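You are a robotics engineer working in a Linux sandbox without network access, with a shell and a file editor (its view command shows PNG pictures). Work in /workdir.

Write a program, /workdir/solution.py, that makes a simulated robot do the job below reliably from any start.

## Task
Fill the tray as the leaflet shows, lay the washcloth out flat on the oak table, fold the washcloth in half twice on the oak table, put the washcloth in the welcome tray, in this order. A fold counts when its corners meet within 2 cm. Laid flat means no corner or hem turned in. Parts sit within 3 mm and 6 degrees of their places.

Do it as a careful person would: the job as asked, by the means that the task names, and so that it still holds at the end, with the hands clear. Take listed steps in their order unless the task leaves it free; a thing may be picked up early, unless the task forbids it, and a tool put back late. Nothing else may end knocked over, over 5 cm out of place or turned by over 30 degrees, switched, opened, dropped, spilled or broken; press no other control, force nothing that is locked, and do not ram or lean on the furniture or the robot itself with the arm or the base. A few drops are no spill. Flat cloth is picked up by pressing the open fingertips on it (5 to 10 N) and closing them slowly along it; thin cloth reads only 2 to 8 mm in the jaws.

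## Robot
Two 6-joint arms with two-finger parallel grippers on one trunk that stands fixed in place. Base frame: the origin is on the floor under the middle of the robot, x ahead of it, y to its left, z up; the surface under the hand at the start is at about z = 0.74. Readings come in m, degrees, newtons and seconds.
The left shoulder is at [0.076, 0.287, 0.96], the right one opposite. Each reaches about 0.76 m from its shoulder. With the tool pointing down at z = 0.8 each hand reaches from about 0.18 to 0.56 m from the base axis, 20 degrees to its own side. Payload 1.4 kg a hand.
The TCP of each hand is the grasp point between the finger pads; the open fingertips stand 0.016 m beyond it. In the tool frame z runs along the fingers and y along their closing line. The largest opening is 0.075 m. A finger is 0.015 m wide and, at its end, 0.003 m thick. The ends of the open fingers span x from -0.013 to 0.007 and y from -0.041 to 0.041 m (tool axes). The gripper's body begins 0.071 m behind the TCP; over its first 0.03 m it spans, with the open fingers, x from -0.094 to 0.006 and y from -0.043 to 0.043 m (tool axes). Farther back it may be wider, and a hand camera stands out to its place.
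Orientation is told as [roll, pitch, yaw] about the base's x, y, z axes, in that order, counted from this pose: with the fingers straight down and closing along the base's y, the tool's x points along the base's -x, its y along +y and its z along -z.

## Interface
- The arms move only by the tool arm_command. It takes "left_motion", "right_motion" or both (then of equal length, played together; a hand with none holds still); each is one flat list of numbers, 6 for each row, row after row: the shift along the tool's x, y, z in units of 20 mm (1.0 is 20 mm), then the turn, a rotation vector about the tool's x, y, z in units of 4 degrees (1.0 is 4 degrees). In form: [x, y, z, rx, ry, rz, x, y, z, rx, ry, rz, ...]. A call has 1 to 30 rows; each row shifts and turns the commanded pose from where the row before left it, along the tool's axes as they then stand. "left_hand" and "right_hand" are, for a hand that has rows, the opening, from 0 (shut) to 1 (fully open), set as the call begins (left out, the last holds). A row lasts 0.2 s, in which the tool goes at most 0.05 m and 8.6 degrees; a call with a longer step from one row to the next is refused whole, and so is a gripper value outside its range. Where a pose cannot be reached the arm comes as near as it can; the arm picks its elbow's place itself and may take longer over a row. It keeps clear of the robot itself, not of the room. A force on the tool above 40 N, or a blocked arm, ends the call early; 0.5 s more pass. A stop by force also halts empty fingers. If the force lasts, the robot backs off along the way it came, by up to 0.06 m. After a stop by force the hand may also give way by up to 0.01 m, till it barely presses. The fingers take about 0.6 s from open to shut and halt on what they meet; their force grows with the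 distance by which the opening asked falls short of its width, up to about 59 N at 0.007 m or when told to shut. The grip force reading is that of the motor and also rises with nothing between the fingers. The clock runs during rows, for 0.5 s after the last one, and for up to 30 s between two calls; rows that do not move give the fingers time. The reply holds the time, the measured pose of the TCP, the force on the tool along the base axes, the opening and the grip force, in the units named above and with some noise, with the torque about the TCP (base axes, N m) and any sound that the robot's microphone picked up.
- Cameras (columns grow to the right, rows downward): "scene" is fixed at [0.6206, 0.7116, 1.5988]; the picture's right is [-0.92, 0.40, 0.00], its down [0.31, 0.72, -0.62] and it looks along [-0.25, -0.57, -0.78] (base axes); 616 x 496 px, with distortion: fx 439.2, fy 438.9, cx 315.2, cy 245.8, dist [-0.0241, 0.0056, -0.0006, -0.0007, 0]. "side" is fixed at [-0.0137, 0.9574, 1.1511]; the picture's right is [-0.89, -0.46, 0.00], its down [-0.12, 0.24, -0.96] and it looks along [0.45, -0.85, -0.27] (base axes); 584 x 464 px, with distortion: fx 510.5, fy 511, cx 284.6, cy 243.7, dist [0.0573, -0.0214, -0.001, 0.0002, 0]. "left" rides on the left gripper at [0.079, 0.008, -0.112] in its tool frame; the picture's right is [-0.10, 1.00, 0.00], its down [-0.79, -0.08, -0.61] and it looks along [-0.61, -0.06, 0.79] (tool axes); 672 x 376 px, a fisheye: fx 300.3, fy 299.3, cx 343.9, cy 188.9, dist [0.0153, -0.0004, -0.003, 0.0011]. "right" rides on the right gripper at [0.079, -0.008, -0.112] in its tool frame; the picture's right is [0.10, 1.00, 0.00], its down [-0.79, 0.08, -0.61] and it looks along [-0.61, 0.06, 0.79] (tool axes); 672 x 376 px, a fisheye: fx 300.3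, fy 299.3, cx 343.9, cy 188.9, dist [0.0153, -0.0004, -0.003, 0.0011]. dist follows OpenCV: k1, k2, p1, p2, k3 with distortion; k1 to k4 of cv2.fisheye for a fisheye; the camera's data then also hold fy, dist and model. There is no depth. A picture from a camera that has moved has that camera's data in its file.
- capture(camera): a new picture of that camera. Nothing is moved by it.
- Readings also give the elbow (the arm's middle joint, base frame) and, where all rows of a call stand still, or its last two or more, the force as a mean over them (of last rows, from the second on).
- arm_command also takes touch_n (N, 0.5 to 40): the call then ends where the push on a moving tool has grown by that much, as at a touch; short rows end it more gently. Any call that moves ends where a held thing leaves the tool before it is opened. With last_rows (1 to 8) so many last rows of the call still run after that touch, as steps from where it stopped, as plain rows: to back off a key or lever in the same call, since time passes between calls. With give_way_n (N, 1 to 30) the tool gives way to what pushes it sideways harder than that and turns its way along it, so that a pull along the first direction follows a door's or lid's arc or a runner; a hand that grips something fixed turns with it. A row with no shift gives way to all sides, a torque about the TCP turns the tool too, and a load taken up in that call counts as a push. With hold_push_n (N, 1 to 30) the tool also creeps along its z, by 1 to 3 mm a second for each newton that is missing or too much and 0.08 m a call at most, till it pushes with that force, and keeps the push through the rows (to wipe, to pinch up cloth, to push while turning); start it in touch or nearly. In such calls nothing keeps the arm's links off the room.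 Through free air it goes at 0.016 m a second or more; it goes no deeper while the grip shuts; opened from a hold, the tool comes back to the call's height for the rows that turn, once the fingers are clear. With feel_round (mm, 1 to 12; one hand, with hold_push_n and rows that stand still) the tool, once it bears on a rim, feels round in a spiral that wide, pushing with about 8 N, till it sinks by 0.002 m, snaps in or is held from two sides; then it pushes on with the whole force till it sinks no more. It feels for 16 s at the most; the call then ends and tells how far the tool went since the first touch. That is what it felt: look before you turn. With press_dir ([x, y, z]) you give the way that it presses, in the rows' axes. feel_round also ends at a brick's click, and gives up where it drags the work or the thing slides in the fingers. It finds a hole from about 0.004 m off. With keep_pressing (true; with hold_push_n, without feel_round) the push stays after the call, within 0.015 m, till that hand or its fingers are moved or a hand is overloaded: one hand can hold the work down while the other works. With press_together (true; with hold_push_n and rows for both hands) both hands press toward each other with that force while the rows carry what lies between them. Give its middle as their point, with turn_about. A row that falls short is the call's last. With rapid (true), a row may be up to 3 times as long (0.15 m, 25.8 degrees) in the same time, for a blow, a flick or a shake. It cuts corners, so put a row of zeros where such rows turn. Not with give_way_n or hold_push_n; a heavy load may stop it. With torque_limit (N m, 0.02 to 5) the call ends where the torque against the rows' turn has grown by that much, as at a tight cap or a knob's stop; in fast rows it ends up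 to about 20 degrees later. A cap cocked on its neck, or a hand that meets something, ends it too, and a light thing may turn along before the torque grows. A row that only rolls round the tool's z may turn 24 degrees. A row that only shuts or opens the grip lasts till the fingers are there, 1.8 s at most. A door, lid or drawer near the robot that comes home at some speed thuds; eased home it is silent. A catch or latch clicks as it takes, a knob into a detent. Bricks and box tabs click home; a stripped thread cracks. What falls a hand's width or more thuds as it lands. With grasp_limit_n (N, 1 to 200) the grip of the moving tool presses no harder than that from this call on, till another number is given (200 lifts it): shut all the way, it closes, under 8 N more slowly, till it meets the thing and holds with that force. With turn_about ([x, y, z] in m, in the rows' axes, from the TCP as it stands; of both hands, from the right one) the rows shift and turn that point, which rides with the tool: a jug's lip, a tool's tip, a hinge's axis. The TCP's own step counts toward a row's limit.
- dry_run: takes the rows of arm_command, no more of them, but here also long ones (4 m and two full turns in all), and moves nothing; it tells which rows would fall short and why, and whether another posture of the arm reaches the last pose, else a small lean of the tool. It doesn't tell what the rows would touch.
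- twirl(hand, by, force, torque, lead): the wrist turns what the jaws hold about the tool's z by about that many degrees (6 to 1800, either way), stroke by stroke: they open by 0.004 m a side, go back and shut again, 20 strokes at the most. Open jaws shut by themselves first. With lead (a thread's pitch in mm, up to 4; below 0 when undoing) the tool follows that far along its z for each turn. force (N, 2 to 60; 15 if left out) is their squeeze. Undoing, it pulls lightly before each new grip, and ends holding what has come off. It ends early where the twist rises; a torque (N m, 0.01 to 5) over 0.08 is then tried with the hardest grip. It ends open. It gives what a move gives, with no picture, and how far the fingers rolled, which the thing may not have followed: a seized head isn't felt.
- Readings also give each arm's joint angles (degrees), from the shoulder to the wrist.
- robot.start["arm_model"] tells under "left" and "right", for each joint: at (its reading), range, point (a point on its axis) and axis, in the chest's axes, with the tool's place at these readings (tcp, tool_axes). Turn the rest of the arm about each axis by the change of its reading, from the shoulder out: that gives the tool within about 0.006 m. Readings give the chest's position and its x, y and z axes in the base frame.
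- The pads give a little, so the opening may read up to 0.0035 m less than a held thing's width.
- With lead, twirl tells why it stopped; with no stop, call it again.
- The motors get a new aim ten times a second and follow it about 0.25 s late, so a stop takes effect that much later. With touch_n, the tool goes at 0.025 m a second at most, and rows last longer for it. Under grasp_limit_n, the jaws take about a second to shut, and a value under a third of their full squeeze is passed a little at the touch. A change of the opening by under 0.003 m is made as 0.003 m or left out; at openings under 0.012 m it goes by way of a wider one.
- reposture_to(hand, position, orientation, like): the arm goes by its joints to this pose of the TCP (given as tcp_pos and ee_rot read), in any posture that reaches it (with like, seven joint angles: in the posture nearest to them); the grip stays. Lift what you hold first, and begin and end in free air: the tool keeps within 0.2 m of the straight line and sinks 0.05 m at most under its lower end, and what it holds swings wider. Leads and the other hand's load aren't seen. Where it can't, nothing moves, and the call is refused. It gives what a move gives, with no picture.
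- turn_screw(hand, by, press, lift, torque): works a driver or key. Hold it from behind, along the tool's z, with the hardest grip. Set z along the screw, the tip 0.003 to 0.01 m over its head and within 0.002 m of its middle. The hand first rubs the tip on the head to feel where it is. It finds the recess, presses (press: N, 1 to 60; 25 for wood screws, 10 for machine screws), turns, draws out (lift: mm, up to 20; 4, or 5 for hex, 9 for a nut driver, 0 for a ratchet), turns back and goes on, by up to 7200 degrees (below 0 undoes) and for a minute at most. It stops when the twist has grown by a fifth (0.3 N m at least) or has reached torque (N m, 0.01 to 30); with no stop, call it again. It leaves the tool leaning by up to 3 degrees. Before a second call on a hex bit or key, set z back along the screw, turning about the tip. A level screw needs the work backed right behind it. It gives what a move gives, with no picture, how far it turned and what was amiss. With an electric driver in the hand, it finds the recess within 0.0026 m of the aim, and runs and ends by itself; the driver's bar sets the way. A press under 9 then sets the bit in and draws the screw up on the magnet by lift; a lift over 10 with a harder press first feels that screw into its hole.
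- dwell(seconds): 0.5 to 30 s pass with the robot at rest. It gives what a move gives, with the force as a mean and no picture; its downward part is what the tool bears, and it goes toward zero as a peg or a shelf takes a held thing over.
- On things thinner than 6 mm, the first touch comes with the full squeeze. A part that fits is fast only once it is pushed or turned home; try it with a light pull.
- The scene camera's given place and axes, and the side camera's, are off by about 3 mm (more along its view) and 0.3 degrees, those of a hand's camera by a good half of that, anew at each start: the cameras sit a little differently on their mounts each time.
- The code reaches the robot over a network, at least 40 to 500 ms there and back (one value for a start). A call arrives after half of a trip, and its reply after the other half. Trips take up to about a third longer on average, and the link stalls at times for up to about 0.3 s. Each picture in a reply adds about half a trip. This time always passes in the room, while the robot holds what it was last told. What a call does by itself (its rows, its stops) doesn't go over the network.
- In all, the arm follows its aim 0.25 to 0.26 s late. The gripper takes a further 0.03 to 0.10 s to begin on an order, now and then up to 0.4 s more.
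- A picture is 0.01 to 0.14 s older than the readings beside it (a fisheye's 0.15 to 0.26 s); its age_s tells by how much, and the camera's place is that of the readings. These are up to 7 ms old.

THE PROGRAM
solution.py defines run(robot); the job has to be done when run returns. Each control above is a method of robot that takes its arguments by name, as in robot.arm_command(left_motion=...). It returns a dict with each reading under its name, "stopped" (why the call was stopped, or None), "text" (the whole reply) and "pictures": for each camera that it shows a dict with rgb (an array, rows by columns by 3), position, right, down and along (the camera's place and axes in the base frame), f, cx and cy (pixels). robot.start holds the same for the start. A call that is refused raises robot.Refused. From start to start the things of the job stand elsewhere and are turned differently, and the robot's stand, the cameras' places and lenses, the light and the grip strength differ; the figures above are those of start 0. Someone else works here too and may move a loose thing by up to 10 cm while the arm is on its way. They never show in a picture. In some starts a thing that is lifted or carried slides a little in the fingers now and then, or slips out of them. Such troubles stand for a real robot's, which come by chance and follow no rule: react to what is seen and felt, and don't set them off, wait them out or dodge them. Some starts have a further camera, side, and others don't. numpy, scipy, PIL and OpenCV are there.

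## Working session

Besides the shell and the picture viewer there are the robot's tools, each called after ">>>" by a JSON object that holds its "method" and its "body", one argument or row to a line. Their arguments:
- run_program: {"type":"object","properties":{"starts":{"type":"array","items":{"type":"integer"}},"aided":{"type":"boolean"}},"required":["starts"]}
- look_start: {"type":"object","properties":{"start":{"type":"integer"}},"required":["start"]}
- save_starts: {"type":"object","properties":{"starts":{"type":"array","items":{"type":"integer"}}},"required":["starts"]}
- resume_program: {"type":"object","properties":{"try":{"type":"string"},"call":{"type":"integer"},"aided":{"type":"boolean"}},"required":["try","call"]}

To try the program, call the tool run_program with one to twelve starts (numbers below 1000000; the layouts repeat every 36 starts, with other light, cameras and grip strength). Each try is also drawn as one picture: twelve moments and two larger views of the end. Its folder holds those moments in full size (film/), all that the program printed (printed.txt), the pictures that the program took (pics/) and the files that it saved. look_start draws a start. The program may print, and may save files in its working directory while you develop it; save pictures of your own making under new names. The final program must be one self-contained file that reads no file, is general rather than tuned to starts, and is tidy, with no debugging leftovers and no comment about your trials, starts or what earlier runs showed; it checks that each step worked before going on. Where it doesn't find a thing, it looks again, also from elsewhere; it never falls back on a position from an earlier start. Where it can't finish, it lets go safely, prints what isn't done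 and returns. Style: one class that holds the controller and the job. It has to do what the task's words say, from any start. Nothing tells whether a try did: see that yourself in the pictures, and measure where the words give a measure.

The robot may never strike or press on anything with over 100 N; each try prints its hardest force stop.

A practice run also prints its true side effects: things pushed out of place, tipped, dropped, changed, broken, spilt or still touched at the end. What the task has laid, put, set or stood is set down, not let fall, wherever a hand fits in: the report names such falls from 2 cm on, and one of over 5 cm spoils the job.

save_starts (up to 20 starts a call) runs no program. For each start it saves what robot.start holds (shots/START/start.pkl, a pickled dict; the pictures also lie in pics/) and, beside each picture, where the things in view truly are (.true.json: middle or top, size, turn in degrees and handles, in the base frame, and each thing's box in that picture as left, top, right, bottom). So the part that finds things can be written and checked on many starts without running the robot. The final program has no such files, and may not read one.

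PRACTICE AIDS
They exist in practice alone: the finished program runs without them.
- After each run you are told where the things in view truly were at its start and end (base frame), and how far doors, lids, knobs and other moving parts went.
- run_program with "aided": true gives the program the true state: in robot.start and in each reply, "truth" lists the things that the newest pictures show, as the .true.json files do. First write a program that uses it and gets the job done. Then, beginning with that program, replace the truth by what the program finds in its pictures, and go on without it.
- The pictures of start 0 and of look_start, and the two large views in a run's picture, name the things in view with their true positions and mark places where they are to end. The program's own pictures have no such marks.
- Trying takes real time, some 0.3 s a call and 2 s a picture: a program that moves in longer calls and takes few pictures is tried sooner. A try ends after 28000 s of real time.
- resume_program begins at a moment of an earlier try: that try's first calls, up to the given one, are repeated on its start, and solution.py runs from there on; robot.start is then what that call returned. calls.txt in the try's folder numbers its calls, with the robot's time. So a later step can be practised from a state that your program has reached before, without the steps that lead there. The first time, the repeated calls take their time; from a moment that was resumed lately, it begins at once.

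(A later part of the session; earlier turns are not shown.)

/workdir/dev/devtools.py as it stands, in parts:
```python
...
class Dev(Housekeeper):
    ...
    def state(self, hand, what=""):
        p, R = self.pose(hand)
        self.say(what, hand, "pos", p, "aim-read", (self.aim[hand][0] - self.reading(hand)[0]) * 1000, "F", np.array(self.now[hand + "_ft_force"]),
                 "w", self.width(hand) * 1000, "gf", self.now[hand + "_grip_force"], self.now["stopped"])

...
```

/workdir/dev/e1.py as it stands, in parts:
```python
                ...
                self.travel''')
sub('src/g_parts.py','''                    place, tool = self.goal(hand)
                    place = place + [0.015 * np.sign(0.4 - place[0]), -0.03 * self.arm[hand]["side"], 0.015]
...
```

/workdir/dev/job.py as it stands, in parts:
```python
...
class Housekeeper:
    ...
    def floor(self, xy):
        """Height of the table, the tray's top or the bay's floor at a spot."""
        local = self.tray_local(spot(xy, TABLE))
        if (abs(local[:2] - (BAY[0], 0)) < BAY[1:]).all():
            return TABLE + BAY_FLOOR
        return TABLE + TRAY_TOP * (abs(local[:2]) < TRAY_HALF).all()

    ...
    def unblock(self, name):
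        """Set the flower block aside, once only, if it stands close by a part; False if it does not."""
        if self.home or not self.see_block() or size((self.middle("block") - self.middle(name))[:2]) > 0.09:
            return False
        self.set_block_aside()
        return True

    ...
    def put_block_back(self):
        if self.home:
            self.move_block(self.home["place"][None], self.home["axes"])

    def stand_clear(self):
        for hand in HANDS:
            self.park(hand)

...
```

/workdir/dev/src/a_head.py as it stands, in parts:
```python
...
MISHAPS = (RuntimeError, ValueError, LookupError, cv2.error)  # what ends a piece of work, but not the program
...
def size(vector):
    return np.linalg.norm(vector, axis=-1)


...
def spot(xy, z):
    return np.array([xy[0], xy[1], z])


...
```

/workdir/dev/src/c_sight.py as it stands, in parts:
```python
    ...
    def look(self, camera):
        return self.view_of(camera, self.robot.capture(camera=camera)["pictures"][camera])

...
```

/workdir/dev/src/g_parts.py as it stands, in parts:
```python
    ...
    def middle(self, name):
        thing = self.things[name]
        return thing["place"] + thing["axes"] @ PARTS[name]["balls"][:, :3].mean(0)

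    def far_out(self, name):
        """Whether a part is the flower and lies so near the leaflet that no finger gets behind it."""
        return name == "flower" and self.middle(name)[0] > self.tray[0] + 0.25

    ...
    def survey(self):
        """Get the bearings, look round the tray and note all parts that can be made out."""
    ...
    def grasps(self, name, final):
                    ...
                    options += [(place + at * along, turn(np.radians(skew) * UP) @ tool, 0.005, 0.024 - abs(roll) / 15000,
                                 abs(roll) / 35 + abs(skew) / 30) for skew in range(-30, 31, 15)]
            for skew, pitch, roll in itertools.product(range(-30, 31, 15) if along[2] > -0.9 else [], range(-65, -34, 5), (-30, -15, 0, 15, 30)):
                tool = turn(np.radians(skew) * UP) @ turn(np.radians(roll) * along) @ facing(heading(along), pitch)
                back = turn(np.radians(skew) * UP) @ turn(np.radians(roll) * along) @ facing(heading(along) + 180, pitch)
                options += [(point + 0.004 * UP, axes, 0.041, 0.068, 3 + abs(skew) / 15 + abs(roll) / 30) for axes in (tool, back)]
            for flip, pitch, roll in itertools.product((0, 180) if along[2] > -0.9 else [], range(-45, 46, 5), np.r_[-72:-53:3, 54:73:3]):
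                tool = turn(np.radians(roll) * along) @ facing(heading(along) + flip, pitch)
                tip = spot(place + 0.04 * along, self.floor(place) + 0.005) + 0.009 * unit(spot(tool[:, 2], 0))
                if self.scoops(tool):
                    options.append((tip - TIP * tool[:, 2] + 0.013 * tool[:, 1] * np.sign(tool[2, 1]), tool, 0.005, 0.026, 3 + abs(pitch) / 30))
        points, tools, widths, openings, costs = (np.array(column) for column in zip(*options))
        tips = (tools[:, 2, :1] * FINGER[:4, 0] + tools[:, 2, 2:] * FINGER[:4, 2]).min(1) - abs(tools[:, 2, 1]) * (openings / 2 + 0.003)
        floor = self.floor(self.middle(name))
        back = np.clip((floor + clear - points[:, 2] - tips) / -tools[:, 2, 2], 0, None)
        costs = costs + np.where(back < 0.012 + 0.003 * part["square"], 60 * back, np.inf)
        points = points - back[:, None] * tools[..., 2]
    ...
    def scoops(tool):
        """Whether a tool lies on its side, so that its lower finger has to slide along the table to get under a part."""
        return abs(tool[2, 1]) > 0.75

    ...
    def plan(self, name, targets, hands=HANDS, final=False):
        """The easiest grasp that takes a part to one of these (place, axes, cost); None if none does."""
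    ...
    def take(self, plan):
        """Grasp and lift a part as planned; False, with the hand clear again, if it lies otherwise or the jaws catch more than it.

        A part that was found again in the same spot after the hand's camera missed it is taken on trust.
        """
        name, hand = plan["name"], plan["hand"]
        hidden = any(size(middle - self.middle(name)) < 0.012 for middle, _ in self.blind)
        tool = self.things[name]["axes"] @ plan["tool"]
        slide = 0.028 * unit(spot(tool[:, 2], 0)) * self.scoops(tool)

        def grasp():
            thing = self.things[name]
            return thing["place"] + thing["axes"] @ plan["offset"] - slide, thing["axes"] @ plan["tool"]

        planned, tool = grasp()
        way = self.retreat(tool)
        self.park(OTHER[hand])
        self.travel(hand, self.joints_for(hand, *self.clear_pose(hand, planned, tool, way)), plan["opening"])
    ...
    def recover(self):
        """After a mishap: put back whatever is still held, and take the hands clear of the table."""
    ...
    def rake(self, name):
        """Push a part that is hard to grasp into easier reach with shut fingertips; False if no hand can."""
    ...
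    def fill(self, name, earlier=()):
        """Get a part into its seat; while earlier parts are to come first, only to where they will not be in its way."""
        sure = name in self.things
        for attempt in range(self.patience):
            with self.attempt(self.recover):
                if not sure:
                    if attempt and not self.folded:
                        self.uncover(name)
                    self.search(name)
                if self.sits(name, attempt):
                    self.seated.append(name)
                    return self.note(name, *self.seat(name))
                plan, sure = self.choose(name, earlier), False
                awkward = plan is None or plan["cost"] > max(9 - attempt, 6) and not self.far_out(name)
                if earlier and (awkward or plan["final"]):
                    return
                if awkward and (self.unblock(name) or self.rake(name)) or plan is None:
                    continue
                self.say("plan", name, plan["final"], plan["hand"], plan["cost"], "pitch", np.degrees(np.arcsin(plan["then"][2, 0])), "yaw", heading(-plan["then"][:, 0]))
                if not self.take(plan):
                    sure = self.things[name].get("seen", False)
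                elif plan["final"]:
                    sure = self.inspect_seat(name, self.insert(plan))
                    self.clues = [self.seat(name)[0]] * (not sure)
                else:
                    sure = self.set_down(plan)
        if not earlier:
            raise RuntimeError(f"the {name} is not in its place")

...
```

```bash
cd /workdir/dev; grep -n "" ../runs/080_start71/notes.txt | cut -c1-200 | (head -40; echo ...; tail -45); cat exp/scoop.py | head -30; ls ../runs/080_start71/pics | tail -40
```

```text
1:[37 t=78] missing ['flower', 'block']
2:[37 t=78] plan soap False right 2.539 pitch -30 yaw 4.486
3:[39 t=102]   track soap True [-1.5 -3.   0. ] err [-1.7 -2.  -0.3]
4:[41 t=104]   track soap True [2.1 3.4 0. ] err [ 0.4  1.4 -0.3]
5:[50 t=114]   load 1 [ 0.5 -0.6  0.3] [0. 0. 0.] w 51 
6:[58 t=122]   track soap True [-0.3 -0.   0. ] err [-1.5  0.   0. ]
7:[58 t=122] search flower
8:[63 t=136] plan flower False left 9.97 pitch -21.46 yaw 5.812
9:[65 t=143]   track flower False [0. 0. 0.] err [-3.9  1.2 -0. ]
10:[68 t=148] uncover flower 0.2192
11:[68 t=148] search flower
12:[73 t=162] plan flower False left 8.376 pitch -44.23 yaw -28.07
13:[76 t=178]   track flower False [0. 0. 0.] err [ -1.9 -29.7   0.3]
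14:[80 t=187] uncover flower 0.1805
15:[80 t=187] search flower
16:[123 t=384] inspect flower 0 [0.7816 0.5799 0.0028] 0.7092
17:[123 t=384] TROUBLE the flower is not to be seen
18:[130 t=406] uncover flower [-0.0048 -0.1045  0.    ]
19:[137 t=421] pinched [8.3]
20:[140 t=427] search flower
21:[145 t=438] plan flower False left 11.71 pitch -23.37 yaw -7.668
22:[147 t=445]   track flower False [0. 0. 0.] err [  7.4 -12.8  -0. ]
23:[152 t=459] uncover flower 0.2687
24:[152 t=459] search flower
25:[157 t=475] plan flower False left 13.95 pitch -17.22 yaw 33.39
26:[160 t=484]   track flower False [0. 0. 0.] err [ 2.8 -9.7 -1.4]
27:[162 t=486]   track flower False [0. 0. 0.] err [ 2.8 -9.7 -1.4]
28:[177 t=506] uncover flower 0.2625
29:[177 t=506] search flower
30:[182 t=522] plan flower False left 13.41 pitch -17.23 yaw 33.05
31:[185 t=539]   track flower False [0. 0. 0.] err [ 0.6 -7.8  0.3]
32:[187 t=541]   track flower False [0. 0. 0.] err [ 0.6 -7.8  0.3]
33:[204 t=567] uncover flower 0.2569
34:[204 t=567] search flower
35:[209 t=575] plan flower False left 13.52 pitch -17.22 yaw 45.91
36:[212 t=591]   track flower False [0. 0. 0.] err [ -1.  -11.8  -0.2]
37:[214 t=593]   track flower False [0. 0. 0.] err [ -1.  -11.8  -0.2]
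38:[224 t=604] TROUBLE the left arm was stopped: stopped in row 2 (left hand): the arm was blocked; the commanded pose is now the measured one
39:[225 t=606] plan yellow flask True right 0.1826 pitch -34.84 yaw 18.47
40:[230 t=618]   track yellow flask True [0.1 0.4 0. ] err [-0.2 -7.7 -0.1]
...
79:[319 t=725]   track vase True [ 1.6 -0.1  0. ] err [ 2.2 -0.1  0.2]
80:[327 t=734]   load 1 [-0.2 -1.   0.7] [ 0.1 -0.1 -0.1] w 28.3 
81:[330 t=738]   load 1 [-1.  -0.3  0.8] [-0.1 -0.7  0. ] w 28.3 
82:[331 t=740]    miss [0.3759 1.9187 2.3018]
83:[332 t=741]    miss [1.7361 0.3552 0.278 ]
84:[333 t=743]    miss [0.2014 0.7209 0.3882]
85:[334 t=746]    crept -9.869 None [1. 2. 0. 1.]
86:[336 t=747] insert vase 0 at [  2.3833  -0.6358 -15.9604] 0.4928
87:[336 t=747] left -0.001072
88:[342 t=753] plan flower False left 6.778 pitch -11.32 yaw 45.2
89:[347 t=765]   track flower False [0. 0. 0.] err [-0.6 -9.8 20.5]
90:[353 t=783] uncover flower 0.2567
91:[353 t=783] search flower
92:[357 t=796] plan flower False left 13.28 pitch -17.23 yaw 33.93
93:[359 t=805]   track flower False [0. 0. 0.] err [ 3.4 -4.4  0.3]
94:[361 t=807]   track flower False [0. 0. 0.] err [ 3.4 -4.4  0.3]
95:[377 t=832] uncover flower 0.2604
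96:[377 t=832] search flower
97:[382 t=847] plan flower False left 14.8 pitch -19.06 yaw 33.52
98:[384 t=856]   track flower False [0. 0. 0.] err [ 8.4 -4.4 -1.7]
99:[386 t=858]   track flower False [0. 0. 0.] err [ 8.4 -4.4 -1.7]
100:[401 t=877] uncover flower 0.2646
101:[401 t=877] search flower
102:[405 t=886] plan flower False left 15.56 pitch -19.1 yaw 43.59
103:[407 t=896]   track flower False [0. 0. 0.] err [ 9.5 -2.5 -1.5]
104:[409 t=898]   track flower False [0. 0. 0.] err [ 9.5 -2.5 -1.5]
105:[410 t=900] TROUBLE a straight move is beyond the left arm
106:[416 t=916] uncover flower 0.2677
107:[416 t=916] search flower
108:[421 t=932] plan flower False left 14.62 pitch -19.08 yaw 42.57
109:[423 t=943]   track flower False [0. 0. 0.] err [ 4.1 -4.8 -0.2]
110:[425 t=945]   track flower False [0. 0. 0.] err [ 4.1 -4.8 -0.2]
111:[440 t=970] uncover flower 0.2564
112:[440 t=970] search flower
113:[444 t=979] plan flower False left 13.23 pitch -19.09 yaw 38.91
114:[447 t=995]   track flower False [0. 0. 0.] err [-0.3 -3.3 -0.4]
115:[449 t=997]   track flower False [0. 0. 0.] err [-0.3 -3.3 -0.4]
116:[465 t=1016] uncover flower 0.251
117:[465 t=1016] search flower
118:[469 t=1023] search block
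119:[481 t=1068]   track block True [ 5.1 -0.3  0. ] err [ 5.9 -2.8  0.2]
120:[481 t=1068] block [  15.0865 -150.2831    0.    ] 2.528
121:[481 t=1068] TROUBLE the flower block is not where it should be
122:[483 t=1074]   track block True [ 5.6 -3.9  0. ] err [11.5 -6.7  0.2]
123:[483 t=1074] block [10.6984 -4.146   0.    ] 1.571
def experiment(H):
    global SCOOP
    SCOOP = ROLL
    H.tag = "fold2"
    outline = H.see_cloth(H.patch((0.45, H.site[1]), (0.1, 0.17)), 0.008)
    H.report("fold1", outline, np.array(H.box(outline)[3:]) * 2000)
    pinch = H.pinch
    def spy(grips, *a):
        try:
            return pinch(grips, *a)
        finally:
            print("roll", ROLL, "w %.1f" % (H.width("left") * 1000), "tilt", np.degrees(np.arcsin(H.pose("left")[1][2, 1])).round(1), end=" ")
    H.pinch = spy; H.dump = lambda: None
    H.fold_across(outline)
    print("spread", spread_of(H))
476_left.json
476_left.png
481_left.json
481_left.png
484_left.json
484_left.png
488_right.json
488_right.png
490_right.json
490_right.png
492_right.json
492_right.png
495_left.json
495_left.png
497_left.json
497_left.png
502_left.json
502_left.png
507_left.json
507_left.png
511_left.json
511_left.png
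513_left.json
513_left.png
516_left.json
516_left.png
518_left.json
518_left.png
520_left.json
520_left.png
523_right.json
523_right.png
525_right.json
525_right.png
528_left.json
528_left.png
530_left.json
530_left.png
533_left.json
533_left.png
```

```bash
cd /workdir/dev; cat src/f_find.py; cat common.py
```

```text
    # ------------------------------------------------------------------ finding the parts

    def likeness(self, view, name):
        """Per pixel, from 0 to 1: how much it has the colour of a thing."""
        if view.get("sought") != name:
            red, blue, bright = np.moveaxis(self.tints(view), -1, 0)
            off_wood = red + blue
            if name == "yellow flask":
                like = ramp(-off_wood, 0.12, 0.3) * ramp(red, 0.05, 0.15)
            elif name == "pink flask":
                like = ramp(off_wood, 0.18, 0.38) * ramp(red - blue, 0, 0.15) * ramp(blue, -0.25, -0.1)
            elif name == "blue flask":
                like = ramp(blue - red, 0.25, 0.45) * ramp(off_wood, 0.35, 0.25) * ramp(bright, -0.1, -0.4)
            elif name == "soap":
                like = ramp(-off_wood, 0.07, 0.18) * ramp(red, 0.08, 0)
            elif name == "flower":
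                like = ramp(-off_wood, 0.15, 0.35) * ramp(red, -0.05, -0.2)
            elif name == "cloth":
                like = ramp(off_wood, 0.3, 0.5) * ramp(blue - red, 0.05, 0.2) * ramp(blue, 0.25, 0.4)
            elif name == "vase":
                around = cv2.morphologyEx(bright, cv2.MORPH_CLOSE, np.ones((91, 91), np.uint8))
                like = ramp(around - bright, 0.35, 0.7) * ramp(red, 0.25, 0.15) * ramp(abs(off_wood), 0.3, 0.2) * ramp(blue - red, 0.55, 0.4)
            else:
                like = ramp(abs(off_wood), 0.25, 0.15) * ramp(abs(red), 0.3, 0.2)
            view.update(sought=name, likeness=np.float32(like))
        return view["likeness"]

    def pinholes(self, view):
        """Per pixel, from 0 to 1: how much it is a small dark hole in a lighter face."""
        bright = np.ascontiguousarray(self.tints(view)[..., 2])
        lines = [np.ones((1, 15)), np.ones((15, 1)), np.eye(11), np.eye(11)[::-1]]
        around = np.min([cv2.morphologyEx(bright, cv2.MORPH_CLOSE, np.uint8(line)) for line in lines], 0)
        return cv2.dilate(np.float32(ramp(around - bright, 0.15, 0.6)), np.ones((5, 5), np.uint8))

    def mark(self, view, name, place, axes, reach):
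        """A part's mark: its point, the shift in pixels at which a picture shows it, and how it stands out (-inf if out of sight)."""
        height, radius, tint = PARTS[name]["mark"]
        point = place + height * axes[:, 2]
        sight = unit(view["place"] - point)
        if sight @ axes[:, 2] < 0.15 or not self.in_sight(view, point[None])[0]:
            return point, np.zeros(2), -np.inf
        circle = radius * toward(np.arange(12) * 30.0)[:, :2] @ np.linalg.svd([sight if name == "flower" else axes[:, 2]])[2][1:]
        marks = np.linspace(-reach, reach, 2 * int(min(2 * reach, 16)) + 1)
        shifts = np.stack(np.meshgrid(marks, marks), -1).reshape(-1, 1, 2)
        inner, outer = (self.sample(self.tints(view), self.project(view, point + ring) + shifts)
                        for ring in (np.concatenate([0.2 * circle[::3], 0.6 * circle]), 1.5 * circle))
        depth = np.partition(outer[..., tint], 2, axis=1)[:, 2] - inner[..., tint].mean(1)
        if name == "flower":
            depth *= 2 * ramp(np.median(inner[..., 2], 1) - outer[..., 2].max(1), -0.7, -0.45)
        weight = np.clip(depth - 0.6 * depth.max(), 1e-9, None) * (size(shifts[:, 0] - shifts[depth.argmax()]) < 5)
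        return point, weight @ shifts[:, 0] / weight.sum(), depth.max()

    def outline(self, view, name, place, axes):
        """Where a part's tinted surface ends in a picture: points, outward normals and lengths; and its facets."""
        part = PARTS[name]
        points = place + part["mesh"] @ axes.T
        pixels = self.project(view, points)
        after, beside = np.roll(points, -1, 1), np.roll(pixels, -1, 1)
        one, two = beside[1:] - pixels[:-1], pixels[1:] - beside[:-1]
        area = (one[..., 1] * two[..., 0] - one[..., 0] * two[..., 1]) / 2
        shown = np.int8((area > 0) & part["tinted"][:, None])
        rings, sides = np.diff(np.pad(shown, ((1, 1), (0, 0))), axis=0), np.roll(shown, 1, 1) - shown
        middles = np.concatenate([((points + after) / 2)[rings != 0], ((points[:-1] + points[1:]) / 2)[sides != 0]])
        along = np.concatenate([((beside - pixels) * rings[..., None])[rings != 0],
                                ((pixels[1:] - pixels[:-1]) * sides[..., None])[sides != 0]])
        facets = ((points[:-1] + after[1:]) / 2)[shown > 0]
        lengths, areas = size(along), area[shown > 0]
        if part["crown"] is not None and (view["place"] - place) @ axes[:, 2] > part["crown"][0, 2]:
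            cover = np.zeros(view["free"].shape, np.float32)
            cv2.fillConvexPoly(cover, cv2.convexHull(np.int32(self.project(view, place + part["crown"] @ axes.T))), 1)
            lengths = lengths * (1 - self.sample(cover, self.project(view, middles)))
            areas = areas * (1 - self.sample(cover, self.project(view, facets)))
        return middles, unit(along[:, ::-1] * [-1, 1]), lengths * self.in_sight(view, middles), facets, areas * self.in_sight(view, facets)

    def in_sight(self, view, points):
        """Which points are in a picture's free pixels and neither behind the tray nor inside the seated vase."""
        rays = view["place"] - points
        rise = (TABLE + TRAY_TOP - points[:, 2:]) / np.maximum(rays[:, 2:], 1e-3)
        local = self.tray_local(points + rise * rays)
        over_tray = (abs(local[:, :2]) < TRAY_HALF).all(1) & ~(abs(local[:, :2] - (BAY[0], 0)) < BAY[1:]).all(1)
        hidden = over_tray & (rise[:, 0] > 0)
        if "vase" in self.seated:
            within = points - self.seat("vase")[0]
            hidden |= (size(within[:, :2]) < 0.012) & (within[:, 2] < VASE_HEIGHT - 0.0005)
        return self.clear(view, self.project(view, points)) & ~hidden

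    def steps(self, view, name, pixels, normals, reach):
        """How far along the normals a part's edge lies from these pixels, and how clear it is."""
        if "smooth" not in view:
            view["smooth"] = cv2.GaussianBlur(view["rgb"].astype(np.float32), (0, 0), 0.7)
        offsets = np.linspace(-reach, reach, 25)
        half = max(0.75, reach / 6)
        inner, outer = (pixels + (offsets + shift)[:, None, None] * normals for shift in (-half, half))
        colours = [self.sample(view["smooth"], side) for side in (inner, outer)]
        response = size(colours[0] - colours[1]) / (size(colours[0] + colours[1]).mean(0) / 2 + 20)
        mix = PARTS[name]["mix"]
        if mix is not None:
            fall = (self.sample(self.tints(view), inner) - self.sample(self.tints(view), outer)) @ np.float32(mix)
            response = np.sqrt(response * np.clip(fall, 0, None))
            if reach > 3:
                response *= 0.2 + 0.8 * self.sample(self.likeness(view, name), inner - 1.5 * normals)
        return self.peaks(response, offsets)

    def evidence(self, view, name, place, axes, reach):
        """Points of a part's outline and mark, directions in the picture, how far off they show, their sizes and clearness."""
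        points, normals, lengths = self.outline(view, name, place, axes)[:3]
        miss = strength = np.zeros(len(points))
        if lengths.sum() > 10:
            miss, strength = self.steps(view, name, self.project(view, points), normals, reach)
        rows = [(points, normals, miss, np.minimum(lengths, 8), ramp(strength, 0.02, 0.08))]
        if PARTS[name]["mark"]:
            point, shift, depth = self.mark(view, name, place, axes, reach)
            if np.isfinite(depth):
                rows.append(([point] * 2, np.eye(2), shift, np.full(2, 6 / size(point - view["place"])), np.full(2, ramp(depth, 0.2, MARKED))))
        return [np.concatenate(column) for column in zip(*rows)]

    def fit_part(self, views, name, place, axes, leeway, reaches=(10, 6, 4, 2.5, 2)):
        """The pose near a guess at which a part's outline matches the pictures, and how well it does (0 to 1).

        leeway holds, as columns, the shifts and turns by which the guess may be off.
        """
        pivot = PARTS[name]["balls"][:, :3].mean(0)
        middle, first, moved = place + axes @ pivot, axes, np.zeros(leeway.shape[1])
        if not views:
            return place, axes, 0.0
        for reach in reaches:
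            rows = []
            for view in views:
                points, normals, miss, lengths, clear = self.evidence(view, name, place, axes, reach)
                shifts = leeway[:3].T[:, None] + np.cross(leeway[3:].T[:, None], points - place - axes @ pivot)
                effect = ((self.project(view, points + 0.01 * shifts) - self.project(view, points)) * normals).sum(-1).T / 0.01
                rows.append((effect, miss, lengths, lengths * clear))
            effect, miss, lengths, weight = (np.concatenate(column) for column in zip(*rows))
            trust = weight
            for _ in range(4):
                change = np.linalg.solve(effect.T @ (effect * trust[:, None] / 8) + np.eye(len(moved)), effect.T @ (trust * miss / 8) - moved)
                rest = miss - effect @ change
                trust = weight / (1 + (3 * rest / reach) ** 2)
            moved += change
            axes = turn(leeway[3:] @ moved) @ first
            place = middle + leeway[:3] @ moved - axes @ pivot
        return place, axes, float(weight @ ramp(abs(rest), 1.6, 0.8) / max(lengths.sum(), 40) * self.resemblance(views, name, place, axes))

    def resemblance(self, views, name, place, axes):
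        """How far the face of a part at a pose looks as it should; the vase mirrors what is round it, so its bore counts too."""
        alike, whole = self.coverage(views, name, place, axes) + (18, 30)
        bores = [self.mark(view, name, place, axes, 2)[2] for view in views if name == "vase"]
        return max(ramp(alike / whole, 0.1, 0.6), 0.7 * ramp(max(bores, default=0), 0.2, 1.4 * MARKED))

    def coverage(self, views, name, place, axes):
        """How many of the pixels that a part would cover have its colour, and how many it would cover."""
        counts = np.zeros(2)
        for view in views:
            facets, areas = self.outline(view, name, place, axes)[3:]
            if len(facets):
                counts += areas @ self.sample(self.likeness(view, name), self.project(view, facets)), areas.sum()
        return counts

    @staticmethod
    def resting(name, axes, shift=0.01, settle=0.0):
        """The leeway of a part that rests on a level face; settle lets it sink, rise and lean."""
        spins = PARTS[name]["square"] or abs(axes[2, 2]) < 0.9
        return np.diag([shift, shift, 0.0007 + settle, 0.005 + 15 * settle, 0.005 + 15 * settle, 0.3 * spins + 1e-6])

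    def floor(self, xy):
        """Height of the table, the tray's top or the bay's floor at a spot."""
        local = self.tray_local(spot(xy, TABLE))
        if (abs(local[:2] - (BAY[0], 0)) < BAY[1:]).all():
            return TABLE + BAY_FLOOR
        return TABLE + TRAY_TOP * (abs(local[:2]) < TRAY_HALF).all()

    @staticmethod
    def attitudes(name, fallen):
        """The axes with which a part may rest."""
        upright = [turn(np.radians(yaw) * UP) for yaw in (range(0, 90 if name == "block" else 180, 22) if PARTS[name]["square"] else [0])]
        if name == "soap":
            return upright + [axes @ turn([np.pi / 2, 0, 0]) for axes in upright * fallen]
        lean = turn([0, np.radians(75 if name == "flower" else 90), 0])
        lies = name == "flower" or fallen and name != "block"
        upright += [turn([np.pi, 0, 0])] * (fallen and name == "flower")
        return upright + [turn(np.radians(yaw) * UP) @ lean for yaw in range(0, 360 * lies, 15 if name == "flower" else 30)]

    def candidates(self, views, name, count=3):
        """Spots on the table at which the pictures agree in showing the colour of a part."""
        cell = 0.005
        heights = {"vase": (0.022, 0.036), "flower": (0.012,), "soap": (0.016,), "block": (0.028,)}.get(name, (0.012, 0.053))
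        grid = self.level_grid((0.15, -0.6), (0.82, 0.42), TABLE, cell)
        votes, seen = np.zeros((2, len(heights)) + grid.shape[:2])
        for view, (k, height) in itertools.product(views, enumerate(heights)):
            pixels = self.project(view, grid + height * UP)
            like = self.pinholes(view) if name == "block" else self.likeness(view, name)
            weight = self.clear(view, pixels) * np.minimum(1, 0.35 / size(grid - view["place"])) ** 2
            found = self.sample(cv2.GaussianBlur(like, (0, 0), 1.5), pixels)
            if name != "block":
                found = ndimage.gaussian_filter(found, 0.8) - ndimage.uniform_filter(found, 17)
            votes[k] += weight * found
            seen[k] += weight
        score = (votes / (seen + 0.15)).mean(0)
        if name == "block":
            score *= (abs(self.tray_local(grid)[..., :2]) > TRAY_HALF).any(-1)
        score *= grid[..., 0] < self.backdrop
        for other in self.things.keys() & {"soap"} - {name}:
            score *= size((grid - self.middle(other))[..., :2]) > 0.03
        spots = []
        for _ in range(count):
            best = grid.reshape(-1, 3)[score.argmax()]
            if score.max() > 0.04:
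                spots.append(best)
            score[size(grid - best) < 0.04] = 0
        return spots

    def open_end(self, views, place, axes):
        """The vase's pose, turned over if the pictures show its bore at the other end, and whether they show the bore."""
        poses = [(place, axes), (place + VASE_HEIGHT * axes[:, 2], axes * [1, -1, -1])]
        depths = [max(self.mark(view, "vase", *pose, 6)[2] for view in views) for pose in poses]
        if max(depths) > MARKED:
            return *poses[np.argmax(depths)], True
        return *poses[int(np.isfinite(depths[0]))], False

    def head_end(self, views, place, axes):
        """The flower's pose, turned end for end if it then accounts for more of the green in the pictures."""
        middle, swing = place + 0.0335 * axes[:, 2], turn(np.pi * (UP if abs(axes[2, 2]) < 0.9 else axes[:, 0]))
        other, leeway = swing @ axes, self.resting("flower", axes)
        poses = [(place, axes)] + [self.fit_part(views, "flower", middle + swing @ (place - middle) + shift * spot(other[:, 2], 0), other, leeway)[:2]
                                   for shift in (-0.015, 0, 0.015)]
        gains = np.array([self.coverage(views, "flower", *pose) @ (2, -1) for pose in poses])
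        return poses[gains.argmax() if gains.max() > gains[0] + 20 else 0]

    def find(self, views, name, fallen=False, clues=()):
        """The best pose of a part in these pictures, at a clue or elsewhere, with its match; None if nothing is like it."""
        part, found = PARTS[name], []
        pivot = part["balls"][:, :3].mean(0)
        for guess in self.candidates(views, name, 6 if name in ("vase", "block") else 3) + [spot(clue, TABLE) for clue in clues]:
            showing = [view for view in views if self.in_sight(view, guess + np.array([[0, 0, 0.03]]))[0]]
            showing = sorted(showing, key=lambda view: size(view["place"] - guess))[:4]
            trials = []
            for axes in self.attitudes(name, fallen) * bool(showing):
                mesh = part["mesh"] @ axes.T
                tinted = mesh[:-1][part["tinted"]].mean((0, 1))
                place = spot(guess - tinted, self.floor(guess) - mesh[..., 2].min())
                trials.append(self.fit_part(showing[:2], name, place, axes, self.resting(name, axes), (14, 8, 4)))
            for place, axes, _ in sorted(trials, key=lambda trial: -trial[2])[:3] * 4:
                spin = turn(self.dice.normal(0, 0.25) * UP)
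                place, axes = place + axes @ pivot - spin @ axes @ pivot + spot(self.dice.normal(0, 0.008, 2), 0), spin @ axes
                trials.append(self.fit_part(showing[:2], name, place, axes, self.resting(name, axes), (14, 8, 4)))
            for place, axes, _ in sorted(trials, key=lambda trial: -trial[2])[:3]:
                place, axes, _ = self.fit_part(showing, name, place, axes, self.resting(name, axes), (6, 4, 2.5, 2))
                if name == "flower":
                    place, axes = self.head_end(showing, place, axes)
                matches = [self.fit_part([view], name, place, axes, self.resting(name, axes) / 5, (4, 2.5, 2))[2] for view in showing]
                match = np.mean(sorted(matches)[-3:])
                if name == "block":
                    match *= 0.3 + 0.7 * ramp(max(self.mark(view, name, place, axes, 4)[2] for view in showing), 0.2, MARKED)
                if name == "vase":
                    place, axes, sure = self.open_end(showing, place, axes)
                    match *= 1 if sure else 0.6 if fallen else 0.3
                found.append((place, axes, match * (0.85 if name == "soap" and abs(axes[2, 2]) < 0.9 else 1)))
        return max(found, key=lambda trial: trial[2], default=None)
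import pickle, json, numpy as np, cv2, glob, os
def start(i): return pickle.load(open(f'/workdir/shots/{i}/start.pkl','rb'))
def truth(i):
    d={}
    for f in sorted(glob.glob(f'/workdir/shots/{i}/pics/*.true.json')):
        for t in json.load(open(f))['things']:
            k=t['name']+(' top' if 'top' in t else '')
            d.setdefault(k,t)
    return d
def save(name,rgb): cv2.imwrite('/workdir/v/'+name,cv2.cvtColor(np.ascontiguousarray(rgb).astype(np.uint8),cv2.COLOR_RGB2BGR))
def grid(ims,cols):
    h=max(i.shape[0] for i in ims); w=max(i.shape[1] for i in ims)
    rows=(len(ims)+cols-1)//cols
    g=np.zeros((rows*h,cols*w,3),np.uint8)
    for k,i in enumerate(ims):
        if i.ndim==2: i=np.dstack([i]*3)
        g[k//cols*h:k//cols*h+i.shape[0],k%cols*w:k%cols*w+i.shape[1]]=i
    return g
def label(im,s,p=(4,16)):
    im=np.ascontiguousarray(im).copy()
    cv2.putText(im,str(s),p,cv2.FONT_HERSHEY_SIMPLEX,0.55,(0,0,0),3);cv2.putText(im,str(s),p,cv2.FONT_HERSHEY_SIMPLEX,0.55,(255,255,0),1);return im
def pic(run,name):
    b=f'/workdir/runs/{run}/pics/{name}'
    d=json.load(open(b+'.json'))
    for k in ('position','right','down','along','dist'): d[k]=np.array(d[k],float)
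    d['rgb']=cv2.cvtColor(cv2.imread(b+'.png'),cv2.COLOR_BGR2RGB)
    return d
def picnames(run,cam=''):
    return sorted(os.path.basename(f)[:-4] for f in glob.glob(f'/workdir/runs/{run}/pics/*{cam}.png'))
class Fake:
    def __init__(s,st): s.start=st
def job(i):
    import job as jb
    return jb.Housekeeper(Fake(start(i)))
np.set_printoptions(linewidth=200,suppress=True,precision=3)
class Run:
    """A finished run, replayed offline."""
    def __init__(s,name):
        import job as jb
        if not os.path.isdir(f'/workdir/runs/{name}'): name=os.path.basename(sorted(glob.glob(f'/workdir/runs/{name}*'))[-1])
        s.name=name; d=pickle.load(open(f'/workdir/runs/{name}/log.pkl','rb')); s.log=d['log']; s.state=d['state']
        s.H=jb.Housekeeper(Fake(d['start'])); s.H.__dict__.update({k:v for k,v in d['state'].items() if k in ('flaw','tray','things','sightings','arm','mount','backdrop')})
        caps=[e for e in s.log if e['kind']=='capture']
        names=sorted(picnames(name),key=lambda n:int(n.split('_')[0]))
        for e,n in zip(caps[::-1],names[::-1]): e['file']=n
        s.looks=[e for e in caps if 'camera' in e]
        T=[t for t in d['start'].get('truth') or [] if t['name']=='welcome tray' and 'top' in t]
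        s.true_tray=np.array(T[0]['top'][:2])+[.047,0] if T else None
    def own(s,p,tray=None):
        if s.true_tray is None: s.true_tray=np.array(truth(int(s.name.split('start')[1].split('_')[0])%36)['welcome tray top']['top'][:2])+[.047,0]
        return s.H.tray_points(np.array(p,float)-[*s.true_tray,.74],tray)
    def view(s,e,final=False):
        if isinstance(e,int): e=[x for x in s.looks if x['n']<=e][-1]
        p=pic(s.name,e['file']); assert e['file'].endswith(e['camera']); p.setdefault('model','pinhole')
        if e['width'] is not None: p['width']=e['width']
        s.H.flaw=s.state['flaw'] if final else e['flaw']
        if 'mind' in e: s.H.__dict__.update(__import__('copy').deepcopy(e['mind']))
        v=s.H.view_of(e['camera'],p); v['n']=e['n']; v['tag']=e['tag']; v['truth']=e['truth']; return v
    def views(s,f=lambda e:True,final=False): return [s.view(e,final) for e in s.looks if f(e)]
def mark(H,v,pts,col=(255,255,0),im=None,r=3,k=1):
    im=v['rgb'].copy() if im is None else im
    for p in H.project(v,np.array(pts,float).reshape(-1,3)): cv2.circle(im,(int((p[0]+.5)*k),int((p[1]+.5)*k)),r,col,1)
    return im
def ortho(H,v,c,half,cell,z=0.742):
    g=H.level_grid((c[0]-half,c[1]-half),(c[0]+half-1e-9,c[1]+half-1e-9),z,cell)[::-1,::-1]
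    px=H.project(v,g); im=H.sample(v['rgb'],px)*np.where(H.sample(v['free'],px)>.99,1,.3)[...,None]
    return np.ascontiguousarray(im.clip(0,255).astype(np.uint8))
def opix(p,c,half,cell): return (int((c[1]+half-p[1])/cell),int((c[0]+half-p[0])/cell))
def fix_corners(R):
    """recompute the reports' corners with the tray's pose as it was after the calibration"""
    import job as jb
    last=[e for e in R.looks if e['flaw'] is not None and all(np.allclose(e['flaw'][h],R.state['flaw'][h]) for h in e['flaw'])][0]
    tray=[e['truth']['welcome tray'] for e in R.log if e['n']<=last['n'] and 'welcome tray' in (e.get('truth') or {})][-1]
    R.to_own=lambda p:R.H.tray_points((np.array(p)-jb.spot(tray['centre'],.74))@jb.turn([0,0,np.radians(tray['yaw']+90)]),last['tray'])
    for e in R.log:
        T=e.get('truth') or {}
        if 'report' in e and 'washcloth' in T: e['corners']=R.to_own(T['washcloth']['own_corners'])
```

```bash
cd /workdir/dev; python3 - <<'E'
p='src/g_parts.py'; s=open(p).read()
s=s.replace('''max(9 - attempt, 6) and not self.far_out(name)''','''max(9 - attempt, 6)''')
s=s.replace('''if awkward and (self.unblock(name) or self.rake(name)) or plan is None:''','''if awkward and (self.unblock(name) or not (plan and self.far_out(name)) and self.rake(name)) or plan is None:''')
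s=s.replace('''        hidden = any(size(middle - self.middle(name)) < 0.012 for middle, _ in self.blind)
        tool = self.things[name]["axes"] @ plan["tool"]
''','''        tool = self.things[name]["axes"] @ plan["tool"]
        hidden = self.scoops(tool) or any(size(middle - self.middle(name)) < 0.012 for middle, _ in self.blind)
''')
s=s.replace("spot(place + 0.04 * along, self.floor(place) + 0.005)","spot(place + 0.036 * along, self.floor(place) + 0.005)")
open(p,'w').write(s)
E
cat > exp/far2.py <<'E'
PASSIVE = True


class Done(BaseException):
    pass


def experiment(H):
    H.patience = 6
    H.survey()
    lay, still, note = H.set_down, H.hold_still, H.say

    def set_down(plan):
        ok = lay(plan)
        if plan["name"] == "flower" and not H.far_out("flower"):
            raise Done
        return ok

    def hold_still(hands, *a, **k):
        if "grasp_limit_n" in k:
            H.look(hands[0]); H.look("scene")
            H.state(hands[0], "before shut")
        out = still(hands, *a, **k)
        if "grasp_limit_n" in k:
            H.state(hands[0], "shut")
            H.look("scene")
        return out
    H.set_down, H.hold_still = set_down, hold_still
    try:
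        H.fill("flower")
    except Done:
        print("fetched")
    except MISHAPS as trouble:
        print("failed", trouble)
        H.recover()
    H.put_block_back()
    H.stand_clear()
E
python3 build.py far2; grep -n "def uncover" -A28 src/h_cloth.py; grep -n "backdrop" src/*.py
```

```text
372:    def uncover(self, name):
373-        """Draw the cloth off a part that was last seen at its edge, or aside if a part is nowhere to be seen."""
374-        if self.clues or name in self.things and self.tray_local(self.middle(name))[1] < TRAY_HALF[1]:
375-            return
376-        outline = self.see_cloth(self.patch(self.site, 0.17))
377-        if name in self.things:
378-            gaps = self.gap(outline, self.things.keys() - {name})
379-            self.say("uncover", name, gaps.min())
380-            if gaps.min() < 0.006:
381-                self.nudge(outline, 0.07 * unit(spot(outline.mean(0) - self.middle(name), 0)), abs(gaps - 0.028))
382-        else:
383-            shift = spot(self.site + [0, 0.06 * np.sign(self.site[1] - outline[:, 1].mean()), 0] - outline.mean(0), 0)
384-            self.say("uncover", name, shift)
385-            self.nudge(outline, shift, -outline @ shift)
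386-
387-    def tumble(self, outline):
388-        """Lift the cloth by a corner, so that it hangs open, and lay it down with its lowest corner on the right.
389-
390-        Where layers lie on each other, a narrow pinch well inside a square corner takes the top one alone.
391-        The loose corners of a folded cloth are at its far left.
392-        """
393-        folded, tips = self.layers(outline, 0.04), self.tips(outline)
394-        layered = folded or 0.4 < enclosed(outline) / CLOTH ** 2 < 0.55
395-        ranks = [-tip["point"][:2].sum() if folded else abs(tip["angle"] - 90) / 300 if layered else tip["point"][1] for tip in tips]
396-        inset, *pinch = (0.052, 0.006, self.dice.uniform(0.034, 0.046)) if layered or self.doubled else (0.022, 0.002, 0.06)
397-        for k in np.argsort(ranks + self.dice.uniform(0, 0.05, len(tips))):
398-            point = tips[k]["point"] + inset * toward(tips[k]["inward"])
399-            top = self.site + [0, -0.09, 0.42]
400-            stations = [spot(point + share * (top - point), TABLE + height) for share, height in ((0, 0.06), (0.4, 0.2), (0.8, 0.34), (1, 0.42))]
src/a_head.py:165:        self.backdrop = 1.0
src/d_plan.py:61:        gaps = np.minimum(gaps, self.backdrop + 0.25 * (points[..., 2] - TABLE) - points[..., 0])
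src/d_plan.py:207:        self.backdrop = self.tray[0] + 0.34
src/f_find.py:202:        score *= grid[..., 0] < self.backdrop
```

>>> {"method": "run_program", "body": {
  "starts": [35,71,107,143],
  "aided": true
}}

```text
start 35: the program crashed; ended at 377 s after 190 calls; force stops 0; side effects: tiare block was pushed out of place; picture: runs/081_start35/film.png
truly, at the start (base frame, m): monoi flask middle [0.67, -0.33, 0.779], turned -80.0 degrees; lotion flask middle [0.334, -0.397, 0.779], turned -18.0 degrees; bath salts flask middle [0.446, -0.37, 0.779], turned -168.0 degrees; guest soap middle [0.646, -0.249, 0.752], turned -56.0 degrees; bud vase middle [0.516, -0.068, 0.764], turned 166.0 degrees; tiare flower middle [0.751, 0.08, 0.751], turned -168.0 degrees; washcloth middle [0.414, 0.126, 0.757], its own corners [[0.379, 0.222, 0.743], [0.446, 0.143, 0.743], [0.53, 0.006, 0.743], [0.287, 0.107, 0.743]], 38% lying open; oak table top [0.575, 0.325, 0.74], turned -90.0 degrees; welcome tray top [0.383, -0.225, 0.746], turned -90.0 degrees; welcome tray middle [0.43, -0.225, 0.751], turned -90.0 degrees
truly, at the end (base frame, m): monoi flask middle [0.67, -0.33, 0.779], turned -80.0 degrees; lotion flask middle [0.334, -0.397, 0.779], turned -18.0 degrees; bath salts flask middle [0.446, -0.37, 0.779], turned -168.0 degrees; guest soap middle [0.646, -0.249, 0.752], turned -56.0 degrees; bud vase middle [0.516, -0.068, 0.764], turned 166.0 degrees; tiare flower middle [0.35, -0.186, 0.757], turned -16.0 degrees; washcloth middle [0.414, 0.126, 0.757], its own corners [[0.379, 0.222, 0.743], [0.446, 0.143, 0.743], [0.53, 0.006, 0.743], [0.287, 0.107, 0.743]], 38% lying open; oak table top [0.575, 0.325, 0.74], turned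 -90.0 degrees; welcome tray top [0.383, -0.225, 0.746], turned -90.0 degrees; flower block middle [0.663, 0.059, 0.754], turned -138.0 degrees; leaflet middle [0.804, -0.175, 0.873], turned -90.0 degrees; welcome tray middle [0.43, -0.225, 0.751], turned -90.0 degrees
fetched
Traceback (most recent call last):
  File "solution.py", line 2806, in run
  File "solution.py", line 2853, in experiment
  File "solution.py", line 2694, in put_block_back
  File "solution.py", line 2564, in put_block_back
  File "solution.py", line 2538, in move_block
RuntimeError: the flower block is not where it should be
Traceback (most recent call last):
  File "solution.py", line 2810, in run
    keeper.dump()
    ~~~~~~~~~~~^^
  File "solution.py", line 2775, in dump
    pickle.dump(dict(log=self.spy.log, state=state, start={k: v for k, v in self.spy.start.items()}), open("log.pkl", "wb"))
    ~~~~~~~~~~~^^^^^^^^^^^^^^^^^^^^^^^^^^^^^^^^^^^^^^^^^^^^^^^^^^^^^^^^^^^^^^^^^^^^^^^^^^^^^^^^^^^^^^^^^^^^^^^^^^^^^^^^^^^^^
AttributeError: Can't get local object 'experiment.<locals>.set_down'

start 71: the program crashed; ended at 602 s after 180 calls; force stops 0; side effects: none; picture: runs/081_start71/film.png
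truly, at the start (base frame, m): monoi flask middle [0.67, -0.33, 0.779], turned -80.0 degrees; lotion flask middle [0.334, -0.397, 0.779], turned -18.0 degrees; bath salts flask middle [0.446, -0.37, 0.779], turned -168.0 degrees; guest soap middle [0.646, -0.249, 0.752], turned -56.0 degrees; bud vase middle [0.516, -0.068, 0.764], turned 166.0 degrees; tiare flower middle [0.751, 0.08, 0.751], turned -168.0 degrees; washcloth middle [0.414, 0.126, 0.757], its own corners [[0.379, 0.222, 0.743], [0.446, 0.143, 0.743], [0.53, 0.006, 0.743], [0.287, 0.107, 0.743]], 38% lying open; oak table top [0.575, 0.325, 0.74], turned -90.0 degrees; welcome tray top [0.383, -0.225, 0.746], turned -90.0 degrees; welcome tray middle [0.43, -0.225, 0.751], turned -90.0 degrees
truly, at the end (base frame, m): monoi flask middle [0.67, -0.33, 0.779], turned -80.0 degrees; lotion flask middle [0.334, -0.397, 0.779], turned -18.0 degrees; bath salts flask middle [0.446, -0.37, 0.779], turned -168.0 degrees; guest soap middle [0.646, -0.249, 0.752], turned -56.0 degrees; bud vase middle [0.516, -0.068, 0.764], turned 166.0 degrees; tiare flower middle [0.78, 0.07, 0.751], turned -159.0 degrees; washcloth middle [0.414, 0.126, 0.757], its own corners [[0.379, 0.222, 0.743], [0.446, 0.143, 0.743], [0.53, 0.006, 0.743], [0.287, 0.107, 0.743]], 38% lying open; oak table top [0.575, 0.325, 0.74], turned -90.0 degrees; welcome tray top [0.383, -0.225, 0.746], turned -90.0 degrees; orange t-shirt middle [0.462, 0.549, 0.766], its own corners (two of the hem, then the upper outer ends) [[0.48, 0.541, 0.741], [0.446, 0.599, 0.741], [0.424, 0.636, 0.745], [0.529, 0.476, 0.741]], the middle of its top edge [0.462, 0.664, 0.741], 24% lying open; welcome tray middle [0.43, -0.225, 0.751], turned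 -90.0 degrees
failed the flower is not in its place
Traceback (most recent call last):
  File "solution.py", line 2810, in run
    keeper.dump()
    ~~~~~~~~~~~^^
  File "solution.py", line 2775, in dump
    pickle.dump(dict(log=self.spy.log, state=state, start={k: v for k, v in self.spy.start.items()}), open("log.pkl", "wb"))
    ~~~~~~~~~~~^^^^^^^^^^^^^^^^^^^^^^^^^^^^^^^^^^^^^^^^^^^^^^^^^^^^^^^^^^^^^^^^^^^^^^^^^^^^^^^^^^^^^^^^^^^^^^^^^^^^^^^^^^^^^
AttributeError: Can't get local object 'experiment.<locals>.set_down'

start 107: the program crashed; ended at 636 s after 225 calls; force stops 0; side effects: tiare block tipped; tiare block was pushed out of place; picture: runs/081_start107/film.png
truly, at the start (base frame, m): monoi flask middle [0.67, -0.33, 0.779], turned -80.0 degrees; lotion flask middle [0.334, -0.397, 0.779], turned -18.0 degrees; bath salts flask middle [0.446, -0.37, 0.779], turned -168.0 degrees; guest soap middle [0.646, -0.249, 0.752], turned -56.0 degrees; bud vase middle [0.516, -0.068, 0.764], turned 166.0 degrees; tiare flower middle [0.751, 0.08, 0.751], turned -168.0 degrees; washcloth middle [0.414, 0.126, 0.757], its own corners [[0.379, 0.222, 0.743], [0.446, 0.143, 0.743], [0.53, 0.006, 0.743], [0.287, 0.107, 0.743]], 38% lying open; oak table top [0.575, 0.325, 0.74], turned -90.0 degrees; welcome tray top [0.383, -0.225, 0.746], turned -90.0 degrees; welcome tray middle [0.43, -0.225, 0.751], turned -90.0 degrees
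truly, at the end (base frame, m): monoi flask middle [0.67, -0.33, 0.779], turned -80.0 degrees; lotion flask middle [0.334, -0.397, 0.779], turned -18.0 degrees; bath salts flask middle [0.446, -0.37, 0.779], turned -168.0 degrees; guest soap middle [0.646, -0.249, 0.752], turned -56.0 degrees; bud vase middle [0.516, -0.068, 0.764], turned 166.0 degrees; tiare flower middle [0.354, -0.248, 0.757], turned 169.0 degrees; washcloth middle [0.414, 0.126, 0.757], its own corners [[0.379, 0.222, 0.743], [0.446, 0.143, 0.743], [0.53, 0.006, 0.743], [0.287, 0.107, 0.743]], 38% lying open; oak table top [0.575, 0.325, 0.74], turned -90.0 degrees; welcome tray top [0.383, -0.225, 0.746], turned -90.0 degrees; welcome tray middle [0.43, -0.225, 0.751], turned -90.0 degrees
fetched
Traceback (most recent call last):
  File "solution.py", line 2806, in run
  File "solution.py", line 2853, in experiment
  File "solution.py", line 2694, in put_block_back
  File "solution.py", line 2564, in put_block_back
  File "solution.py", line 2538, in move_block
RuntimeError: the flower block is not where it should be
Traceback (most recent call last):
  File "solution.py", line 2810, in run
    keeper.dump()
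    ~~~~~~~~~~~^^
  File "solution.py", line 2775, in dump
    pickle.dump(dict(log=self.spy.log, state=state, start={k: v for k, v in self.spy.start.items()}), open("log.pkl", "wb"))
    ~~~~~~~~~~~^^^^^^^^^^^^^^^^^^^^^^^^^^^^^^^^^^^^^^^^^^^^^^^^^^^^^^^^^^^^^^^^^^^^^^^^^^^^^^^^^^^^^^^^^^^^^^^^^^^^^^^^^^^^^
AttributeError: Can't get local object 'experiment.<locals>.set_down'

start 143: the program crashed; ended at 605 s after 225 calls; force stops 0; side effects: tiare block was pushed out of place; picture: runs/081_start143/film.png
truly, at the start (base frame, m): monoi flask middle [0.67, -0.33, 0.779], turned -80.0 degrees; lotion flask middle [0.334, -0.397, 0.779], turned -18.0 degrees; bath salts flask middle [0.446, -0.37, 0.779], turned -168.0 degrees; guest soap middle [0.646, -0.249, 0.752], turned -56.0 degrees; bud vase middle [0.516, -0.068, 0.764], turned 166.0 degrees; tiare flower middle [0.751, 0.08, 0.751], turned -168.0 degrees; washcloth middle [0.414, 0.126, 0.757], its own corners [[0.379, 0.222, 0.743], [0.446, 0.143, 0.743], [0.53, 0.006, 0.743], [0.287, 0.107, 0.743]], 38% lying open; oak table top [0.575, 0.325, 0.74], turned -90.0 degrees; welcome tray top [0.383, -0.225, 0.746], turned -90.0 degrees; welcome tray middle [0.43, -0.225, 0.751], turned -90.0 degrees
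truly, at the end (base frame, m): monoi flask middle [0.67, -0.33, 0.779], turned -80.0 degrees; lotion flask middle [0.334, -0.397, 0.779], turned -18.0 degrees; bath salts flask middle [0.446, -0.37, 0.779], turned -168.0 degrees; guest soap middle [0.646, -0.249, 0.752], turned -56.0 degrees; bud vase middle [0.516, -0.068, 0.764], turned 166.0 degrees; tiare flower middle [0.773, 0.072, 0.751], turned -38.0 degrees; washcloth middle [0.414, 0.126, 0.757], its own corners [[0.379, 0.222, 0.743], [0.446, 0.143, 0.743], [0.53, 0.006, 0.743], [0.287, 0.107, 0.743]], 38% lying open; oak table top [0.575, 0.325, 0.74], turned -90.0 degrees; welcome tray top [0.383, -0.225, 0.746], turned -90.0 degrees; flower block middle [0.692, 0.306, 0.754], turned -112.0 degrees; orange t-shirt middle [0.462, 0.549, 0.766], its own corners (two of the hem, then the upper outer ends) [[0.48, 0.541, 0.741], [0.446, 0.599, 0.741], [0.424, 0.636, 0.745], [0.529, 0.476, 0.741]], the middle of its top edge [0.462, 0.664, 0.741], 24% lying open; welcome tray middle [0.43, -0.225, 0.751], turned -90.0 degrees
failed the flower is not in its place
Traceback (most recent call last):
  File "solution.py", line 2806, in run
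  File "solution.py", line 2853, in experiment
  File "solution.py", line 2694, in put_block_back
  File "solution.py", line 2564, in put_block_back
  File "solution.py", line 2538, in move_block
RuntimeError: the flower block is not where it should be
Traceback (most recent call last):
  File "solution.py", line 2810, in run
    keeper.dump()
    ~~~~~~~~~~~^^
  File "solution.py", line 2775, in dump
    pickle.dump(dict(log=self.spy.log, state=state, start={k: v for k, v in self.spy.start.items()}), open("log.pkl", "wb"))
    ~~~~~~~~~~~^^^^^^^^^^^^^^^^^^^^^^^^^^^^^^^^^^^^^^^^^^^^^^^^^^^^^^^^^^^^^^^^^^^^^^^^^^^^^^^^^^^^^^^^^^^^^^^^^^^^^^^^^^^^^
AttributeError: Can't get local object 'experiment.<locals>.set_down'
```

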